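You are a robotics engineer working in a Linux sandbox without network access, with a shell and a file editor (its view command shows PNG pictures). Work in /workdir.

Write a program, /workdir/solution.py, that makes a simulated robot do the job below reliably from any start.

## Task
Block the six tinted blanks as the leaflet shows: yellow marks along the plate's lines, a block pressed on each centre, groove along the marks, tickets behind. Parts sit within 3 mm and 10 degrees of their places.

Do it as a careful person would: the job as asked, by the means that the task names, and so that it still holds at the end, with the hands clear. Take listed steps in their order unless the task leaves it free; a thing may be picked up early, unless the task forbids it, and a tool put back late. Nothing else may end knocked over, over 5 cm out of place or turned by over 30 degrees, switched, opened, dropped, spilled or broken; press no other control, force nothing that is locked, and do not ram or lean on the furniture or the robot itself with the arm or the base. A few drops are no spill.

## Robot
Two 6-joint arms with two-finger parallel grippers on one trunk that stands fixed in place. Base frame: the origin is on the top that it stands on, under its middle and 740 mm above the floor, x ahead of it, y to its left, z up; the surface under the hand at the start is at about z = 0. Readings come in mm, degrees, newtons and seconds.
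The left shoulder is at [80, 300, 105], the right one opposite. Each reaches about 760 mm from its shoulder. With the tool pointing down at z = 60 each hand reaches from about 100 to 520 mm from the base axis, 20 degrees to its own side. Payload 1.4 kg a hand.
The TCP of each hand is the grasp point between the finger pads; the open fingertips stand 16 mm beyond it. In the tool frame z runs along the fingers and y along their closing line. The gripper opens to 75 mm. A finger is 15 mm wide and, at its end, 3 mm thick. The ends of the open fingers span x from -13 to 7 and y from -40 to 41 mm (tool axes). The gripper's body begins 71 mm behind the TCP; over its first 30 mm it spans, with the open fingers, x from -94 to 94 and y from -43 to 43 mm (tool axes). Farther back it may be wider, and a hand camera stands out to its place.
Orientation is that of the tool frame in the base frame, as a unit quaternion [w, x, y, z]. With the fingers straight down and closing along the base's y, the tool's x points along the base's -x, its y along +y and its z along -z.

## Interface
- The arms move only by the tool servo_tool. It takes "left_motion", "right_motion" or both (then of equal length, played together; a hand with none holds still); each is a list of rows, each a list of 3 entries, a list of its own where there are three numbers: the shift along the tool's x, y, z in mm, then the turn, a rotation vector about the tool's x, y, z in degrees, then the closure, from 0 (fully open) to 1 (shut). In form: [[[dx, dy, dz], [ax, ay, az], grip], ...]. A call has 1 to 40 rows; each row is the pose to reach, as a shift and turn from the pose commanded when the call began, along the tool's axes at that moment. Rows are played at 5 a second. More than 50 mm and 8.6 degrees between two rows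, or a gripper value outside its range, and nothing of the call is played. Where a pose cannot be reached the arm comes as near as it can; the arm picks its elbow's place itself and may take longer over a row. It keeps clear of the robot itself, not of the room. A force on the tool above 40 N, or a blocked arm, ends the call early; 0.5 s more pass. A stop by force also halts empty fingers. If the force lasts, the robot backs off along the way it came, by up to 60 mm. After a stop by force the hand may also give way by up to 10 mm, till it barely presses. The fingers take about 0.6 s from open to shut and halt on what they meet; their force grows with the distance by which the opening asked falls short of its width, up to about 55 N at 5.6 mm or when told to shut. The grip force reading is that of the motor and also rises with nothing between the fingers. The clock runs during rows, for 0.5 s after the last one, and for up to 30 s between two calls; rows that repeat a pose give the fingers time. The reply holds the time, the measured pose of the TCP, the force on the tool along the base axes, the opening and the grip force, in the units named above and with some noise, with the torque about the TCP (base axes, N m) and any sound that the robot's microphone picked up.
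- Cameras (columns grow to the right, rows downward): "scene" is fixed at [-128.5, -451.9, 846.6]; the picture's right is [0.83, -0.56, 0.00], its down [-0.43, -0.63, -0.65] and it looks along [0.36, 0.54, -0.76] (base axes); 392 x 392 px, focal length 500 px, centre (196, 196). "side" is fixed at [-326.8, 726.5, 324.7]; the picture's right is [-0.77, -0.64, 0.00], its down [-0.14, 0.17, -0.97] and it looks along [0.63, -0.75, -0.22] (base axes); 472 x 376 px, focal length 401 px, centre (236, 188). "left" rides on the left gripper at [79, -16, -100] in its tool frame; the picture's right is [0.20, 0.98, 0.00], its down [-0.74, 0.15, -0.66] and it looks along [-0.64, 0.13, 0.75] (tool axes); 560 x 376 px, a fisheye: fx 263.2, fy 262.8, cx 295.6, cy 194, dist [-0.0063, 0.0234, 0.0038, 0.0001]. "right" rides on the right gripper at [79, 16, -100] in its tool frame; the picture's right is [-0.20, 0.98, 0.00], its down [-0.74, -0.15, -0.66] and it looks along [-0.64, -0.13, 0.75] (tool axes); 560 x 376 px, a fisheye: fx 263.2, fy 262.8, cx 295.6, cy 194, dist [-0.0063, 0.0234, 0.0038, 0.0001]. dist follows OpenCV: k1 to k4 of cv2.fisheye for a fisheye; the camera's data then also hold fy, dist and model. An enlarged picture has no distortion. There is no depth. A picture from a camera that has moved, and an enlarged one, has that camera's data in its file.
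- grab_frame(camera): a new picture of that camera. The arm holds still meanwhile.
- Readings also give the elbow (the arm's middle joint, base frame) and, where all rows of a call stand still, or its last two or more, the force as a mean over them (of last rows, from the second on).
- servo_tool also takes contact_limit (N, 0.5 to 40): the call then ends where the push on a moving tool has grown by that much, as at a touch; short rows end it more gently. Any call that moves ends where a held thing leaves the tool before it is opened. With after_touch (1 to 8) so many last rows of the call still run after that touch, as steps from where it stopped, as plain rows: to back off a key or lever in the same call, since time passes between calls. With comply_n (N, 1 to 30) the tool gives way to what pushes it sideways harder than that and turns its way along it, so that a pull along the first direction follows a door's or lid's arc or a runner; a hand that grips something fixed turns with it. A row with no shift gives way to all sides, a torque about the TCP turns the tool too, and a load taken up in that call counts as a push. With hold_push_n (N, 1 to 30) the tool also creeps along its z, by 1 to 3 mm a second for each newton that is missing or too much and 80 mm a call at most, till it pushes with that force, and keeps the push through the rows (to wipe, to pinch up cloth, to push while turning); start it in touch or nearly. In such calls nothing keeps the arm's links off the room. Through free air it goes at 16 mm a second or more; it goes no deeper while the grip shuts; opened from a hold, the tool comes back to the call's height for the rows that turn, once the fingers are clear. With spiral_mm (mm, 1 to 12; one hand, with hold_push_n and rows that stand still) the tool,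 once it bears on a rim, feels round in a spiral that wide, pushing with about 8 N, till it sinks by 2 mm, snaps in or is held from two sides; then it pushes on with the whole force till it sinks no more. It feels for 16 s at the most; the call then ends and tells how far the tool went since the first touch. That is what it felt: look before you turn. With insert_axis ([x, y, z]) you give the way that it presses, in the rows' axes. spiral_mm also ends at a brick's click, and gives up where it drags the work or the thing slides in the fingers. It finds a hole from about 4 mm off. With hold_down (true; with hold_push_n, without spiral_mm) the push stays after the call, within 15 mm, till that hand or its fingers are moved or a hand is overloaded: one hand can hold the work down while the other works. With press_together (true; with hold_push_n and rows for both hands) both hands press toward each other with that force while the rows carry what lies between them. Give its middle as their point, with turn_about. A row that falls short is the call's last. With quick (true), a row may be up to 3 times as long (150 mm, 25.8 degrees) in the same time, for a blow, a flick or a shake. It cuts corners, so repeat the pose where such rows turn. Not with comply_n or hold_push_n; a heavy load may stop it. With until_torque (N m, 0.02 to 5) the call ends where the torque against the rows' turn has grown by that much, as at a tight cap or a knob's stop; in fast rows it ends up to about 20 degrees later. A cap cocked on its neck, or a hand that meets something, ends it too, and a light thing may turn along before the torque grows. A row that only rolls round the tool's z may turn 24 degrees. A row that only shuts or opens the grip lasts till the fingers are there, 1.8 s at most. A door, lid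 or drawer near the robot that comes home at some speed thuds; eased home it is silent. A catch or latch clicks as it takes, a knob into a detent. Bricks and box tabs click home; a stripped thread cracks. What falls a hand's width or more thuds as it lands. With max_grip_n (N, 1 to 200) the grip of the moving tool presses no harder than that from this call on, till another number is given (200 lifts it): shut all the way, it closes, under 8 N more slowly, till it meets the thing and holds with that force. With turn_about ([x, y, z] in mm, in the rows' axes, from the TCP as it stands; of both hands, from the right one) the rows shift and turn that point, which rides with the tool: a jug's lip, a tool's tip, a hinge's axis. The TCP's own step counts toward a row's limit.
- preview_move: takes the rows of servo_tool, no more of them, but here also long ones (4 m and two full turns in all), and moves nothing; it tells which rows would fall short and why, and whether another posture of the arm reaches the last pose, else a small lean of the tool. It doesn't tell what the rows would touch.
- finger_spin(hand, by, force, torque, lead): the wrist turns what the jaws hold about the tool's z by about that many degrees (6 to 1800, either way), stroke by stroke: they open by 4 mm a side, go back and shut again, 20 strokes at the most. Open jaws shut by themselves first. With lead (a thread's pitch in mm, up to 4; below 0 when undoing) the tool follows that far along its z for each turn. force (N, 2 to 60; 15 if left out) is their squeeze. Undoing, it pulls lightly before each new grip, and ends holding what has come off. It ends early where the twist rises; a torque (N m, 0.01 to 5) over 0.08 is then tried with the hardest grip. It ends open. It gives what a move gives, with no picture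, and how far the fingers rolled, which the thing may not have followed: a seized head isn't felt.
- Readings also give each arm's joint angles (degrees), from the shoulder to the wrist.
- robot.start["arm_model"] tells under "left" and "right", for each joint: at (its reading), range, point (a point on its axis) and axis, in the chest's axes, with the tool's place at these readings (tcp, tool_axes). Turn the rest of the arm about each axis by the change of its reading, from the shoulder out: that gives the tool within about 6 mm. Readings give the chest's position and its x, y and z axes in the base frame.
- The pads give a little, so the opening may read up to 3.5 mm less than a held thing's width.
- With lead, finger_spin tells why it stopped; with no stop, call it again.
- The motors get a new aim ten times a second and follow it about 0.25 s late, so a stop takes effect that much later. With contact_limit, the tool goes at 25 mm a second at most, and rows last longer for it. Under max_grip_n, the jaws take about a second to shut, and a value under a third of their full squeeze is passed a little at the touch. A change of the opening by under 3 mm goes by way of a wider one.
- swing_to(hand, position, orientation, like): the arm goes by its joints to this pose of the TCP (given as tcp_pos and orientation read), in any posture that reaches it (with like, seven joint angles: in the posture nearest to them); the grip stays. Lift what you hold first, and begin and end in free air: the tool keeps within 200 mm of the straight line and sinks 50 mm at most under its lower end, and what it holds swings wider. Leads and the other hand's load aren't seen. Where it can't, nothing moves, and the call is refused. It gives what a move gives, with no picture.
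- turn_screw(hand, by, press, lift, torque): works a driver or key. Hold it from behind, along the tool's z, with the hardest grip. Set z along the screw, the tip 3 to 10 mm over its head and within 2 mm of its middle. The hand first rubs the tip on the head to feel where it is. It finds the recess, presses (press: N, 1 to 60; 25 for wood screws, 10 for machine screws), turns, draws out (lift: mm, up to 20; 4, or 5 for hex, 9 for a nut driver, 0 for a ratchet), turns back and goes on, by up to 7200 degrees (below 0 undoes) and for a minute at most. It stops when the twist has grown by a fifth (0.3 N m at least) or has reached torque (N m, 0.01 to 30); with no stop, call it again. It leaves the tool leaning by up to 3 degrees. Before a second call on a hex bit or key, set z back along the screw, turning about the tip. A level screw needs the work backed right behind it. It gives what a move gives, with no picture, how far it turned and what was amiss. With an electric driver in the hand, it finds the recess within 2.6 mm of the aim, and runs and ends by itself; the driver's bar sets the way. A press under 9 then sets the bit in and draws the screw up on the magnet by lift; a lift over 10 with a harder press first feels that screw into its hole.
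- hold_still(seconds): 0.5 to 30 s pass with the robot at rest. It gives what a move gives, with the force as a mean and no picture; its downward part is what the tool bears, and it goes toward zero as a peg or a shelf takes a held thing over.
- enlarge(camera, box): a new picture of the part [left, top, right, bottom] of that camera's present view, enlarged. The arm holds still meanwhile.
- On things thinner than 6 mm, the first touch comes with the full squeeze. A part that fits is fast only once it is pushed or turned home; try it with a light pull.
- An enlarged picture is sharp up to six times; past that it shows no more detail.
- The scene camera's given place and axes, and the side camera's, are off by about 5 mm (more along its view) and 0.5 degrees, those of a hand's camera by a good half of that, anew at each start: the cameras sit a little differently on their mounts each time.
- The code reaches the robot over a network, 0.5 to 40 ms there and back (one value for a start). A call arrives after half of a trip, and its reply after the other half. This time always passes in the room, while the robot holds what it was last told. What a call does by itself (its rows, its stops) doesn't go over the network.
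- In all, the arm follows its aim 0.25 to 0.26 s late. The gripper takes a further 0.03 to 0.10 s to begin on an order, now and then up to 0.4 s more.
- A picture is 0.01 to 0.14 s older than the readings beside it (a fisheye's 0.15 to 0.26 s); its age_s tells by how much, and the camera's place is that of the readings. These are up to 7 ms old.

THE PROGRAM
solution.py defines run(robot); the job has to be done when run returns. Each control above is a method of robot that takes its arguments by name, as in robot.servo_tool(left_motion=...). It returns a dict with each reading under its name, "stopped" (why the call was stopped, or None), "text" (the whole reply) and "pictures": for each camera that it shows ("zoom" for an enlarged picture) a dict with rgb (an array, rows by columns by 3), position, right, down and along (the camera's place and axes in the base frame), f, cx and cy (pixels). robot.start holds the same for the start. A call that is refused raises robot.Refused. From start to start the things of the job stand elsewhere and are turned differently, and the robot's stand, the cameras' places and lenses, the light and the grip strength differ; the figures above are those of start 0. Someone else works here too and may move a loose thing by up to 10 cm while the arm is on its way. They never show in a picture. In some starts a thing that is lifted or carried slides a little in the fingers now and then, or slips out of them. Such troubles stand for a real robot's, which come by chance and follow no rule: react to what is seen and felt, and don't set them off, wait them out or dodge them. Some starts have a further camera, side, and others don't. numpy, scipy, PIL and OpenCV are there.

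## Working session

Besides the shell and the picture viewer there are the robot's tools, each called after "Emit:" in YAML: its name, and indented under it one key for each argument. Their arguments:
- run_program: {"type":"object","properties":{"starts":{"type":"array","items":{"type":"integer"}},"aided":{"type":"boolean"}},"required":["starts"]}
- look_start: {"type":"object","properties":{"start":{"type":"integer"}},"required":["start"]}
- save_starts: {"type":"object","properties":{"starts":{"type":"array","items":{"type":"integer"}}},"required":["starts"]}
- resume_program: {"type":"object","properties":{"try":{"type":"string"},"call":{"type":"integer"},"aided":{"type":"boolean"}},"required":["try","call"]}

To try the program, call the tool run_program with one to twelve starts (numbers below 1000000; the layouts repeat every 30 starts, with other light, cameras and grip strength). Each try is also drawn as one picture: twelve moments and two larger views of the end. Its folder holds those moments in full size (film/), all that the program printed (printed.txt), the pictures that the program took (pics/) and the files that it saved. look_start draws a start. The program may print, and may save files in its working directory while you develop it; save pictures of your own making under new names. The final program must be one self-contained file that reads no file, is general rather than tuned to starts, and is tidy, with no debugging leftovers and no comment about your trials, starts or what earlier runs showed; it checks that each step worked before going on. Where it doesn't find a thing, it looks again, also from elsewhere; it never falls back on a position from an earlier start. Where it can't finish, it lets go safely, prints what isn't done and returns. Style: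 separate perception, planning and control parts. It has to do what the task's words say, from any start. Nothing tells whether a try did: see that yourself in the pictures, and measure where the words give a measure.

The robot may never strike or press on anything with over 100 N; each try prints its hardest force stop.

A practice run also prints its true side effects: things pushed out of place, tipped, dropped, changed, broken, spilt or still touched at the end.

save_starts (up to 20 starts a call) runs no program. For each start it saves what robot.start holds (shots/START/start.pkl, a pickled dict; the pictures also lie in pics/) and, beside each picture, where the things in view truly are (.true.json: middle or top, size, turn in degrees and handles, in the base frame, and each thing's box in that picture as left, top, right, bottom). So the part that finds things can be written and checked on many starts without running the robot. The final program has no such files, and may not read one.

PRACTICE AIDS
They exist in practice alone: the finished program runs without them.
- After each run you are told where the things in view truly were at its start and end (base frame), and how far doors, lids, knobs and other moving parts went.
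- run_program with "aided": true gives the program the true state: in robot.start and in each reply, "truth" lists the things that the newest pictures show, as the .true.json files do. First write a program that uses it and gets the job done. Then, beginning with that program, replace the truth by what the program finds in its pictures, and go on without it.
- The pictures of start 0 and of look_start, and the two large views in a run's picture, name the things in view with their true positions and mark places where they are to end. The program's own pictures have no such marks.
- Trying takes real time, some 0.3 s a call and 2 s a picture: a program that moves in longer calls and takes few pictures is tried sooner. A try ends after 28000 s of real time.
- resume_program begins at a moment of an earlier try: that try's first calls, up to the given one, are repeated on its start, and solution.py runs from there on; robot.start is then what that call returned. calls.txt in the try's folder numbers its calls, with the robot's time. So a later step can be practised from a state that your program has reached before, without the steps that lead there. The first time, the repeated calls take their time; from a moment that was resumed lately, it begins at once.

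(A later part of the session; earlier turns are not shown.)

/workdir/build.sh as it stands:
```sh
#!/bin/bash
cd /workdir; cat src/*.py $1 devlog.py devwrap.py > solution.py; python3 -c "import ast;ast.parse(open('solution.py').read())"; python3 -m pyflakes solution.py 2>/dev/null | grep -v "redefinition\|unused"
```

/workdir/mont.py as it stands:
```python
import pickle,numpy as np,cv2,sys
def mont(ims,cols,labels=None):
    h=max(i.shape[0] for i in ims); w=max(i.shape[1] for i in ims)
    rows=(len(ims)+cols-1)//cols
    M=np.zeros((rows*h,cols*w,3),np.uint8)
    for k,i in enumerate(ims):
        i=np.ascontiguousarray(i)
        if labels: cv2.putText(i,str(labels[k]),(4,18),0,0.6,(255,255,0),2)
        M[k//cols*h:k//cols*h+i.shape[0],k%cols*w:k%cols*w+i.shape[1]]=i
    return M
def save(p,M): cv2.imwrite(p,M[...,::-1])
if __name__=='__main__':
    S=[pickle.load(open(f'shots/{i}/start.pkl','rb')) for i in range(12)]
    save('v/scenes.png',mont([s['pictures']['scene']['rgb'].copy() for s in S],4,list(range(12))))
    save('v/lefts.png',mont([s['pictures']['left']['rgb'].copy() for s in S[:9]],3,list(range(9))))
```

```bash
cd /workdir && cat src/40_plan.py src/50_control.py src/60_handle.py src/70_job.py
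```

```text
# ======================================================================================
# Planning
# ======================================================================================

JOINT_ROOM = 3.0          # degrees to keep from the joints' ends


def upright(point, heading, lean):
    """A hand at a point, fingers down, then leaning by so much toward a heading."""
    return shift(*point) @ turn(Z, heading) @ turn(Y, -lean) @ DOWN


def raised(arm, pose, height):
    """The posture over a pose at a height, leaning outward as far as the reach demands."""
    x, y, _ = pose[:3, 3]
    sideways = turn(Z, arm.kinematics.azimuth((x, y)))[:3, 1]
    options = [shift(x, y, height) @ turn(sideways, -lean) @ shift(*-pose[:3, 3]) @ pose
               for lean in range(0, 46, 2)]
    postures, room = arm.solve(options)
    return postures[np.argmax(np.minimum(room, JOINT_ROOM - 1))]


def route(arm, goal):
    """Postures from where the arm is to a pose, by way of a height that clears the bench."""
    start, load = arm.pose, arm.load
    safe = 135.0 if load and load.kind == "ticket" else 100.0
    if distance(start, goal) < 12 and np.linalg.norm(untwist(inverse(start) @ goal)[3:]) < 10:
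        safe = max(start[2, 3], goal[2, 3])

    def column(pose):
        heights = np.linspace(pose[2, 3], max(safe, pose[2, 3]), 2 + int(max(0, safe - pose[2, 3]) / 20))
        return [raised(arm, pose, height) for height in heights]

    up, down = column(start)[1:], column(goal)[::-1]
    across = np.linspace(up[-1], down[0], 2 + int(np.abs(down[0] - up[-1]).max() / 12))[1:-1]
    poses = arm.kinematics.forward(across + arm.scene.offsets(arm.side))
    across = [posture if pose[2, 3] > safe - 3 else raised(arm, pose, safe)
              for posture, pose in zip(across, poses)]
    return up + across + down


def viewpoint(arm, point, away, swing=0.0):
    """A pose from which the camera sees a point clear of the fingers, or None."""
    heading = arm.kinematics.azimuth(point) + swing
    sight = arm.mount[:3, 3] + away * unit([-0.45, 0.12 * arm.sign, 1])
    poses = [upright(point, heading, lean) @ shift(*-sight) for lean in range(0, 41, 4)]
    room = arm.solve(poses)[1]
    return next((pose for pose, free in zip(poses, room) if free > JOINT_ROOM and pose[2, 3] > 95), None)


def parking(arm, work_y):
    """A drawn-in pose clear of the other hand's work, and no farther out, where a wall may be."""
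    base = arm.kinematics.base
    outward = np.clip(arm.sign * (work_y - base[1]) + 300, 0, 160)
    heading = arm.sign * np.degrees(np.arcsin(outward / 190))
    return upright(carry(flat(*base[:2], heading), (190, 0, 150)), heading, 0)


@dataclass
class Handling:
    """How a kind of part is held. Heights are over the part's underside."""

    width: float             # between the pads
    opening: float           # of the fingers, to go round it
    squeeze: float           # newtons
    contact: float           # height of the middle of the pads' touch
    tips: float              # height of the fingertips
    headings: tuple          # of the hand about the part, each with its cost
    offsets: tuple = (0,)    # along the part's x


HANDLING = {
    "blank": Handling(55.0, 67.0, 30.0, 2.7, -6.0, tuple(
        (quarter + skew, abs(skew) / 8) for quarter in range(0, 360, 90) for skew in (0, -8, 8))),
    "block": Handling(15.0, 28.0, 55.0, 10.0, 5.5, tuple((heading, 0) for heading in range(0, 360, 15))),
    "ticket": Handling(1.1, 14.0, 30.0, 41.0, 32.0, ((0, 0), (180, 0)), (0, -10, 10, -20, 20)),
}
HOVER = 25.0


@dataclass
class Plan:
    cost: float
    arm: object
    grip: np.ndarray         # the hand in the part's frame
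    flip: np.ndarray         # the part in its place's frame


@lru_cache(maxsize=None)
def grips(kind):
    """The ways to hold a kind of part: the hand's poses in the part's frame, and their costs."""
    how, poses, costs = HANDLING[kind], [], []
    for (heading, cost), offset, lean in itertools.product(how.headings, how.offsets, range(-15, 36, 5)):
        across = lean / 15 if kind == "block" else -1.0
        sine, cosine = np.sin(np.radians(lean)), np.cos(np.radians(lean))
        corner = max((7 - across) * sine, (-5 - across) * sine)
        along = FINGER_END - (how.contact - how.tips - corner) / cosine
        poses.append(upright((offset, 0, how.contact), heading, lean) @ shift(-across, 0, -along))
        costs.append(cost + abs(offset) / 10 + (lean / (14 if lean > 0 else 7)) ** 2)
    return np.array(poses), np.array(costs)


def reach_costs(arm, poses):
    """What it costs an arm to work at each pose and to hover over it; infinite out of reach."""
    room = np.minimum(arm.solve(poses)[1], arm.solve(shift(z=HOVER) @ poses)[1])
    return np.where(room > JOINT_ROOM, np.maximum(0, 8 - room) / 4, np.inf)


def crowding_cost(pose, opening, obstacles):
    """What it costs to have a hand at a pose among the obstacles; infinite if they touch."""
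    gap = np.inf
    for solid in hand_solids(opening) + [CAMERA_BRACKET]:
        solid = solid.at(pose)
        low, high = solid.wire.min(axis=0) - 10, solid.wire.max(axis=0) + 10
        for other in obstacles:
            if (other.wire.max(axis=0) > low).all() and (other.wire.min(axis=0) < high).all():
                gap = min(gap, solid.gap(other))
    return np.maximum(0, 8 - gap) ** 2 / 8 if gap > 1.5 else np.inf


def plan_transfer(scene, part, goal, arms, ignore=()):
    """The cheapest way to take a part from where it is to a goal, or None."""
    source, how = scene.pose(part), HANDLING[part.kind]
    poses, costs = grips(part.kind)
    flips = [np.eye(4)] if part.kind == "ticket" else [np.eye(4), turn(Z, 180)]
    options = []
    for arm in arms:
        picking = costs + reach_costs(arm, source @ poses) + (0 if arm.side == "left" else 1)
        usable = np.isfinite(picking)
        for flip in flips if usable.any() else ():
            total = picking[usable] + reach_costs(arm, goal @ flip @ poses[usable])
            options += [Plan(cost, arm, grip, flip) for cost, grip in zip(total, poses[usable])]
    obstacles, best = scene.obstacles(but=(part, *ignore)), None
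    for plan in sorted(options, key=lambda plan: plan.cost):
        if plan.cost >= (best.cost if best else np.inf):
            break
        for pose in (source, goal @ plan.flip):
            plan.cost += crowding_cost(pose @ plan.grip, how.opening, obstacles)
        if plan.cost < (best.cost if best else np.inf):
            best = plan
    return best


# ======================================================================================
# Control
# ======================================================================================

def reported_pose(reply, side):
    pose = shift(*reply[f"{side}_tcp_pos"])
    pose[:3, :3] = Rotation.from_quat(np.roll(reply[f"{side}_orientation"], -1)).as_matrix()
    return pose


class Arm:
    """One arm. Poses are true ones: the scene's joint offsets turn them into readings."""

    FRICTION = np.array([0.3, 0.5, 0.42, 0.5, 0.5, 0.42])   # degrees that a joint trails its aim
    FULL_OPENING = 75.0

    def __init__(self, robot, side, scene):
        self.robot, self.side, self.scene = robot, side, scene
        self.sign = 1 if side == "left" else -1
        self.kinematics = Kinematics(robot.start, side)
        self.mount = (inverse(reported_pose(robot.start, side))
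                      @ Picture(robot.start["pictures"][side]).pose)
        self.calibrated = False
        self.lag, self.closure, self.joints = np.zeros(6), 0.0, None
        self.note(robot.start)
        scene.arms[side] = self

    @property
    def pose(self):
        return self.scene.frame(self.side)

    @property
    def load(self):
        return next((part for part in self.scene.parts if part.support == self.side), None)

    def note(self, reply):
        """Takes in a reply's readings."""
        angles = np.array(reply[f"{self.side}_joint angles"])[Kinematics.JOINTS]
        before = self.joints
        self.joints = self.kinematics.solve(reported_pose(reply, self.side), seed=angles)[0][0]
        self.opening = reply[f"{self.side}_grip_width"]
        self.force = np.array(reply[f"{self.side}_contact_force"])
        if before is not None:
            moved = np.abs(self.joints - before).max()
            self.scene.loosen(self.side, np.full(6, min(0.12, moved) + min(0.7, 0.015 * moved)))

    def solve(self, poses):
        return self.kinematics.solve(poses, self.scene.offsets(self.side))

    def follow(self, postures, pace=1.0, **options):
        """Moves the joints through the postures, aiming past each by the friction's lag.

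        Gives the reason if the robot stopped on the way.
        """
        forward = self.kinematics.forward
        aims, here, lag = [self.joints + self.lag], self.joints, self.lag
        for posture in postures:
            lag = np.where(np.abs(posture - here) > 0.12, np.sign(posture - here) * self.FRICTION, lag)
            step = untwist(inverse(forward(here)) @ forward(posture))
            turned = max(np.linalg.norm(step[3:]), np.abs(posture - here).max())
            count = 1 + int(max(np.linalg.norm(step[:3]) / 32, turned / 6.5) / pace)
            aims += list(np.linspace(here, posture, count + 1)[1:] + lag)
            here = posture
        aims.append(aims[-1])
        poses, before, stopped = forward(np.array(aims)), self.joints, None
        for first in range(0, len(poses) - 1, 22):
            rows = [inverse(poses[first]) @ pose for pose in poses[first + 1:first + 23]]
            stopped = self.play(rows, **options)
            if stopped:
                break
        small = np.abs(here - before) < 1.0
        slack = np.clip(aims[-1] - self.joints, -1.4 * self.FRICTION, 1.4 * self.FRICTION)
        self.lag = np.zeros(6) if stopped else np.where(small & (np.abs(here - before).max() < 8), slack, lag)
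        return stopped

    def play(self, steps, **options):
        rows = [[step[:3].tolist(), step[3:].tolist(), self.closure] for step in map(untwist, steps)]
        reply = self.robot.servo_tool(**{f"{self.side}_motion": rows}, **options)
        self.note(reply)
        return reply["stopped"]

    def set_opening(self, opening):
        """The fingers take this opening during the next move."""
        self.closure = float(np.clip(1 - opening / self.FULL_OPENING, 0, 1))

    def grip(self, opening, **options):
        self.set_opening(opening)
        self.play([np.eye(4)] * 3, **options)

    def press(self, force, seconds, **options):
        """Pushes straight down with a force."""
        down = (-self.pose[2, :3]).tolist()
        self.play([np.eye(4)] * round(5 * seconds), hold_push_n=force, insert_axis=down, **options)

    def move(self, pose, **options):
        """Goes straight to a pose nearby."""
        here = self.pose
        step = untwist(inverse(here) @ pose)
        shares = np.linspace(0, 1, 2 + int(np.linalg.norm(step[:3]) / 25))[1:]
        return self.follow(self.solve([here @ twist(share * step) for share in shares])[0], **options)

    def travel(self, pose):
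        """Goes up, across over everything on the bench, and down to a pose."""
        if self.follow(route(self, pose)):
            raise Setback(f"the {self.side} arm was stopped on its way")


class Handler:
    """Picks up and sets down parts, steering each step by the hand's camera."""

    def __init__(self, scene, eyes):
        self.scene, self.eyes = scene, eyes

    def pick(self, part, plan):
        arm, how = plan.arm, HANDLING[part.kind]

        def grasp(height=0.0):
            return shift(z=height) @ self.scene.pose(part) @ plan.grip

        arm.set_opening(how.opening)
        arm.travel(grasp(HOVER))
        self.eyes.follow(arm, part)
        arm.move(grasp(HOVER - 6))
        for _ in range(3):
            arm.move(grasp(), pace=0.4)
            self.eyes.follow(arm, part)
            miss = arm.pose[:3, 3] - grasp()[:3, 3]
            if np.linalg.norm(miss[:2]) < 2.0 and abs(miss[2]) < 1.3:
                break
        arm.grip(0, max_grip_n=how.squeeze)
        if abs(arm.opening - how.width + 1) > 4.5:
            raise Setback(f"the fingers missed the {part}")
        self.scene.put(part, self.scene.pose(part), arm.side)
        part.local[1, 3] -= carry(part.local, (0, 0, how.contact))[1]
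        arm.move(shift(z=HOVER) @ arm.pose, pace=0.4)

    def steer(self, arm, goal, height, tolerance, base=None):
        """Brings the held part to a height over its goal, looking after each move."""
        part = arm.load
        for _ in range(6):
            arm.move(shift(z=height) @ goal() @ inverse(part.local), pace=0.4)
            self.eyes.follow(arm, *filter(None, (part, base)))
            miss = untwist(inverse(shift(z=height) @ goal()) @ self.scene.pose(part))
            if (np.abs(miss) < tolerance).all():
                return
        if (np.abs(miss) > 2 * np.array(tolerance)).any():
            raise Setback(f"the {part} could not be steered over its place")

    def place(self, arm, goal, base=None):
        part = arm.load
        arm.travel(shift(z=HOVER) @ goal() @ inverse(part.local))
        self.eyes.follow(arm, *filter(None, (part, base)))
        {"blank": self.seat, "block": self.stick, "ticket": self.slot}[part.kind](arm, goal, base)
        self.release(arm)

    def seat(self, arm, goal, base):
        """Lowers a blank between its pins."""
        part = arm.load
        self.steer(arm, goal, PIN_TOP - PLATE_SEAT_TOP + 3, (0.9, 0.9, 2, 3, 3, 2.5))
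        arm.move(shift(z=-0.7) @ goal() @ inverse(part.local), pace=0.15)
        self.eyes.follow(arm, part)

    def stick(self, arm, goal, base):
        """Presses a block onto its blank."""
        part = arm.load
        self.steer(arm, goal, 4, (1.0, 1.0, 1.5, 3, 3, 2.5), base)
        arm.move(goal() @ inverse(part.local), pace=0.15)
        self.eyes.follow(arm, part, base)
        arm.press(15, 2.0)
        self.eyes.follow(arm, part, base)

    def slot(self, arm, goal, base):
        """Slides a ticket into its slot."""
        part = arm.load
        self.steer(arm, goal, SLOT_TOP - PLATE_TOP + 3, (0.9, 0.5, 1.5, 3, 3, 0.8))
        arm.move(shift(z=SLOT_TOP - PLATE_TOP - 4) @ goal() @ inverse(part.local), pace=0.15)
        self.eyes.follow(arm, part)
        arm.move(shift(z=0.5) @ goal() @ inverse(part.local), pace=0.15, contact_limit=12)
        self.eyes.follow(arm, part)

    def release(self, arm):
        part = arm.load
        pose = self.scene.pose(part)
        arm.grip(HANDLING[part.kind].opening)
        self.scene.put(part, pose)
        arm.move(shift(z=HOVER) @ arm.pose, pace=0.5)


# ======================================================================================
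# The job
# ======================================================================================

@dataclass(eq=False)
class Place:
    """Where a part is to end, in the plate's frame. A block's place lies on a blank's."""

    kind: str
    colour: str
    local: np.ndarray
    base: object = None


def leaflet_steps():
    """The places, in the leaflet's order: blanks, red blocks, blue blocks, tickets."""
    seats = {row: [Place("blank", tint, flat(x, y, 90, PLATE_SEAT_TOP)) for tint, y in COLUMNS.items()]
             for row, x in ROWS.items()}
    blocks = [[Place("block", row, shift(z=BLANK_TOP) @ seat.local, seat) for seat in seats[row]]
              for row in ROWS]
    tickets = [Place("ticket", tint, flat(SLOT_X, y, -90, PLATE_TOP)) for tint, y in COLUMNS.items()]
    return [seats["red"] + seats["blue"], *blocks, tickets]


class Job:
    STOCK = {"blank": 6, "block": 6, "ticket": 3}

    def __init__(self, robot):
        self.scene = Scene()
        self.arms = [Arm(robot, side, self.scene) for side in ("left", "right")]
        self.eyes = Eyes(robot, self.scene)
        self.handler = Handler(self.scene, self.eyes)
        self.steps = leaflet_steps()
        self.active, self.span = None, (0.0, 0.0)

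    def engage(self, arm):
        """Parks the other arm before this one goes to work."""
        if arm is not self.active:
            other = next(other for other in self.arms if other is not arm)
            other.travel(parking(other, self.span[other.side == "left"]))
            self.active = arm

    def view_from_above(self, point, away=330, swing=0):
        """Brings a camera over a point; gives its arm."""
        for arm in sorted(self.arms, key=lambda arm: arm.sign * (point[1] < -80)):
            pose = viewpoint(arm, point, away, swing)
            if pose is not None:
                self.engage(arm)
                arm.set_opening(arm.FULL_OPENING)
                arm.travel(pose)
                return arm
        raise Setback("no camera can be brought there")

    def survey(self):
        rough = spot_fixtures(self.eyes.fixed_view("scene"))
        self.span = rough["right board"][1][1] - 80, rough["plate"][1][1] + 80
        self.arms.sort(key=lambda arm: arm.side)
        for name in ("plate", "right board", "left board"):
            place = rough[name][1]
            middle = carry(flat(*place), FIXTURES[name].slab[0].wire.mean(axis=0))
            arm = self.arms[name == "right board" and middle[1] < -100]
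            self.engage(arm)
            arm.travel(viewpoint(arm, middle, 330))
            picture = self.eyes.grab(arm)
            if not arm.calibrated:
                self.eyes.calibrate(arm, picture)
            _, place = spot_fixture(self.scene.view(arm, picture), name, place[:2])
            self.scene.anchor(name, place, arm, picture)
            self.scene.align(arm, picture)
            if name != "plate":
                self.eyes.discover(self.scene.view(arm, picture), arm, middle[:2], 170)
                for dx in (80, -60):
                    point = middle + (dx, 0, 0)
                    arm.travel(viewpoint(arm, point, 260))
                    self.eyes.discover(self.eyes.look(arm), arm, middle[:2], 170)

    def occupant(self, place):
        pose = self.scene.frame("plate") @ place.local
        return next((part for part in self.scene.parts
                     if part.kind == place.kind and distance(self.scene.pose(part), pose) < 10), None)

    def goal(self, place):
        if place.base:
            return self.scene.pose(self.occupant(place.base)) @ shift(z=BLANK_TOP)
        return self.scene.frame("plate") @ place.local

    def work(self):
        self.survey()
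        for step in self.steps:
            while places := [place for place in step if not self.occupant(place)]:
                parts = [part for part in self.scene.parts if part.support != "plate"
                         and (part.kind, part.colour) in {(p.kind, p.colour) for p in places}]
                plans = [[plan_transfer(self.scene, part, self.goal(place), self.arms,
                                        [self.occupant(place.base)] if place.base else [])
                          if part.colour == place.colour else None for place in places] for part in parts]
                pairs = zip(*linear_sum_assignment([[plan.cost ** 2 if plan else 1e6 for plan in row] for row in plans]))
                i, j = min(pairs, key=lambda ij: plans[ij[0]][ij[1]].cost + 5 * (plans[ij[0]][ij[1]].arm is not self.active))
                part, place, plan = parts[i], places[j], plans[i][j]
                self.engage(plan.arm)
                self.handler.pick(part, plan)
                self.handler.place(plan.arm, lambda: self.goal(place) @ plan.flip, place.base and self.occupant(place.base))
                pose = self.scene.pose(part)
                self.scene.put(part, flat(*pose[:2, 3], yaw_of(pose), place.local[2, 3]), "plate")
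                self.eyes.follow(plan.arm, part)


def run(robot):
    Job(robot).work()
```

```bash
cd /workdir && cat devlog.py devwrap.py dev.py; ls runs; ls runs/013_start2
```

```text
# ---- development log
_LOG=[]
def _f(v,n=1): return '['+' '.join(f'{x:.{n}f}' for x in np.ravel(v))+']'
def _log(*a): _LOG.append(' '.join(map(str,a)))
def _wrap(cls,name,after=None,before=None):
    f=getattr(cls,name)
    def g(self,*a,**k):
        if before: before(self,*a,**k)
        try: r=f(self,*a,**k)
        except Setback as e:
            if not getattr(e,'seen',0): _log('!! setback',e); e.seen=1
            raise
        if after: after(self,r,*a,**k)
        return r
    setattr(cls,name,g)
_G={'goal':None,'n':lambda:0,'fit':None}
def _ncall(o): 
    r=o.robot; return len(r.calls) if 'calls' in r.__dict__ else r.i
def _pf(self,r): _G['fit']=r
_pol=Tracer.polish
def _polish(self,s): r=_pol(self,s); _G['fit']=r; return r
Tracer.polish=_polish
_wrap(Scene,'align',lambda s,r,arm,p:_G.update(al=f"al {_G['fit'].share:.2f}/{len(_G['fit'].found)}") or (r or _log('  align failed',_G['al'])))
def _meas(s,r,v,part):
    P=s.scene.pose(part);t=f"   #{_ncall(s)} {_G['al']} {part} {_G['fit'].share:.2f}/{len(_G['fit'].found)} d{_f(_G['fit'].state)}"
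    if part.support in s.scene.arms and _G['goal']:
        a=s.scene.arms[part.support];t+=f" miss{_f(untwist(inverse(_G['goal']())@P))} F{_f(a.force,0)} w{a.opening}"
    elif _G.get('grip') is not None:
        a=_G['arm'];t+=f" hand{_f(np.r_[(a.pose-P@_G['grip'])[:3,3],untwist(inverse(P@_G['grip'])@a.pose)[3:]])}"
    elif _G['goal']: t+=f" at{_f(untwist(inverse(_G['goal']())@P))}"
    _log(t)
_wrap(Eyes,'measure',_meas)
_wrap(Eyes,'identify',lambda s,r,v,a,k,c,m,g:_log('  id',f'#{_ncall(s)}',k,c,_f(g[0][:3,3],0),s.scene.parts[-1].colour if r else 'NO',f"{_G['fit'].share:.2f}" if _G['fit'] else ''))
_wrap(Eyes,'calibrate',lambda s,r,a,p:_log('cal',a.side,a.calibrated,_f(_G['fit'].state),f"{_G['fit'].share:.2f}"))
_wrap(Handler,'pick',lambda s,r,p,pl:(_log('  gripped w',pl.arm.opening),_G.update(grip=None)),lambda s,p,pl:(_G.update(goal=None,grip=pl.grip,arm=pl.arm),_log(f"PICK #{_ncall(pl.arm)}",p,pl.arm.side,f"lean {180-tilt_of(pl.grip):.0f} cost {pl.cost:.1f}",_f(s.scene.pose(p)[:3,3],0))))
_wrap(Handler,'place',None,lambda s,a,g,*b:_G.update(goal=g))
_wrap(Handler,'release',None,lambda s,a,*b:_log('  release'))
_wrap(Arm,'play',lambda s,r,st,**k:(r or 'hold_push_n' in k) and _log(f'  #{_ncall(s)} play',{a:b for a,b in k.items() if a!='insert_axis'},r,_f(s.force,0)))


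# ---- development wrapper
import pickle as _pk, traceback as _tb, time as _tm
class _Rec:
    def __init__(s, robot):
        s._r=robot; s.start=robot.start; s.Refused=robot.Refused; s.calls=[]; s.notes=[]
    def __getattr__(s, name):
        f=getattr(s._r,name)
        def g(**kw):
            try: r=f(**kw)
            except s.Refused as e:
                s.calls.append((name,kw,('refused',str(e)))); raise
            s.calls.append((name,kw,r)); return r
        return g
_run=run
def run(robot):
    np.set_printoptions(precision=2,suppress=True,linewidth=200)
    rec=_Rec(robot)
    try: _run(rec)
    except Exception: print(_tb.format_exc()[-1200:])
    def pack(r):
        if not isinstance(r,dict): return r
        r=dict(r)
        if r.get('pictures'): r['pictures']={k:{**p,'rgb':cv2.imencode('.png',np.asarray(p['rgb']))[1]} for k,p in r['pictures'].items()}
        return r
    open("log.txt","w").write("\n".join(_LOG)+"\n")
    _pk.dump((pack(robot.start),[(n,k,pack(r)) for n,k,r in rec.calls]),open('rec.pkl','wb'))
import glob,pickle,json,types,sys
def source(): return ''.join(open(f).read() for f in sorted(glob.glob('/workdir/src/*.py')))
open('/workdir/_sol.py','w').write(source())
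import importlib; sys.dont_write_bytecode=True
from _sol import *
from mont import mont,save
np.set_printoptions(precision=2,suppress=True,linewidth=200)
def start(i): return pickle.load(open(f'/workdir/shots/{i}/start.pkl','rb'))
def truth(i): return json.load(open(f'/workdir/shots/{i}/pics/000_scene.true.json'))['things']
def draw(pic,edges,found=None,s=1,im=None):
    if im is None: im=cv2.resize((255*np.clip(pic.rgb/255,0,1)**.8).astype(np.uint8),None,fx=s,fy=s,interpolation=cv2.INTER_CUBIC)
    for k,p in enumerate(pic.project(edges.point)):
        if np.isfinite(p).all() and abs(p).max()<3000: cv2.circle(im,tuple(int(round(v)) for v in ((p+.5)*s-.5)*16),15,(0,255,255) if found is None or found[k] else (255,0,255),-1,cv2.LINE_AA,4)
    return im
def readpose(r,h):
    q=r[h+'_orientation'];T=shift(*r[h+'_tcp_pos']);T[:3,:3]=Rotation.from_quat([*q[1:],q[0]]).as_matrix();return T
def rec(run):
    d=sorted(glob.glob(f'/workdir/runs/*{run}*') if isinstance(run,str) else glob.glob(f'/workdir/runs/*_start{run}'))[-1]
    S,C=pickle.load(open(d+'/rec.pkl','rb'))
    for r in [S]+[c[2] for c in C]:
        if isinstance(r,dict):
            for p in (r.get('pictures') or {}).values(): p['rgb']=cv2.imdecode(p['rgb'],1)
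    return S,C
class End(BaseException): pass
class Replay:
    class Refused(Exception): pass
    def __init__(s,run): s.start,s.C=rec(run);s.i=0
    def __getattr__(s,name):
        def g(**kw):
            if s.i>=len(s.C) or s.C[s.i][0]!=name: raise End(s.i,name)
            s.i+=1;r=s.C[s.i-1][2]
            if isinstance(r,tuple): raise s.Refused(r[1])
            return r
        return g
002_start1
004_start2
005_start2
006_start2
007_start2
008_start2
009_start2
010_start0
010_start13
010_start14
010_start26
010_start28
010_start3
011_start3
012_start13
012_start26
013_start2
calls.txt
film
film.png
log.txt
pics
printed.txt
rec.pkl
solution.py
```

```bash
cd /workdir && sed -i 's/arm = self.arms\[name == "right board" and middle\[1\] < -100\]/arm = self.arms[int(name == "right board" and middle[1] < -100)]/' src/70_job.py && ./build.sh
```

```text
(no output)
```

Emit:
run_program:
  starts: [2]

```text
start 2: the program ran to its end; ended at 378 s after 412 calls; force stops 0; side effects: none; picture: runs/014_start2/film.png
truly, at the start (base frame, mm): tinted blank middle [259.0, 359.0, 24.0], turned -48.0 degrees; edging block middle [234.0, 434.0, 16.0], turned -83.0 degrees; tinted blank middle [359.0, -35.0, 24.0], turned -143.0 degrees; edging block middle [170.0, -102.0, 16.0], turned -93.0 degrees; job ticket middle [436.0, 448.0, 33.0], turned -83.0 degrees; tinted blank middle [189.0, -26.0, 24.0], turned -13.0 degrees; edging block middle [279.0, 440.0, 16.0], turned -83.0 degrees; tinted blank middle [343.0, 371.0, 24.0], turned -108.0 degrees; edging block middle [215.0, -104.0, 16.0], turned -93.0 degrees; job ticket middle [471.0, 453.0, 33.0], turned -83.0 degrees; tinted blank middle [428.0, 382.0, 24.0], turned -23.0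 degrees; edging block middle [324.0, 446.0, 16.0], turned -83.0 degrees; tinted blank middle [274.0, -31.0, 24.0], turned -73.0 degrees; edging block middle [260.0, -107.0, 16.0], turned -93.0 degrees; job ticket middle [367.0, 439.0, 33.0], turned -83.0 degrees; left frame hinge middle [366.0, -316.0, 42.0], turned to 0.0 degrees (shut 0.0, open 80.0)
truly, at the end (base frame, mm): tinted blank middle [393.0, 265.0, 26.0], turned -91.0 degrees; edging block middle [311.0, 266.0, 36.0], turned -91.0 degrees; tinted blank middle [312.0, 265.0, 26.0], turned -91.0 degrees; edging block middle [394.0, 266.0, 36.0], turned -90.0 degrees; job ticket middle [434.0, 448.0, 33.0], turned -82.0 degrees; tinted blank middle [313.0, 186.0, 26.0], turned 90.0 degrees; edging block middle [314.0, 185.0, 36.0], turned -89.0 degrees; tinted blank middle [393.0, 183.0, 26.0], turned -90.0 degrees; edging block middle [392.0, 184.0, 36.0], turned 89.0 degrees; job ticket middle [469.0, 453.0, 33.0], turned -82.0 degrees; tinted blank middle [394.0, 105.0, 26.0], turned -91.0 degrees; edging block middle [315.0, 107.0, 36.0], turned -89.0 degrees; tinted blank middle [313.0, 105.0, 26.0], turned -90.0 degrees; edging block middle [260.0, -107.0, 16.0], turned -93.0 degrees; job ticket middle [367.0, 439.0, 33.0], turned -82.0 degrees; right frame hinge middle [366.0, -454.0, 42.0], turned to 0.0 degrees (shut 0.0, open 80.0)
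truly, parts that move: left frame hinge turns from 0 (shut) to 80 (open) degrees: 0 at the start, 0 to 0 on the way, 0 at the end; teal right temple turns from 0 (shut) to 89 (open) degrees: 0 at the start, 0 to 0 on the way, 0 at the end; right frame hinge turns from 0 (shut) to 80 (open) degrees: 0 at the start, 0 to 0 on the way, 0 at the end
Traceback (most recent call last):
  File "solution.py", line 1575, in run
    try: _run(rec)
         ~~~~^^^^^
  File "solution.py", line 1515, in run
    Job(robot).work()
    ~~~~~~~~~~~~~~~^^
  File "solution.py", line 1511, in work
    self.eyes.follow(plan.arm, part)
    ~~~~~~~~~~~~~~~~^^^^^^^^^^^^^^^^
  File "solution.py", line 1018, in follow
    raise Setback(f"the {part} is not where it was")
<run_path>.Setback: the blue block is not where it was
```

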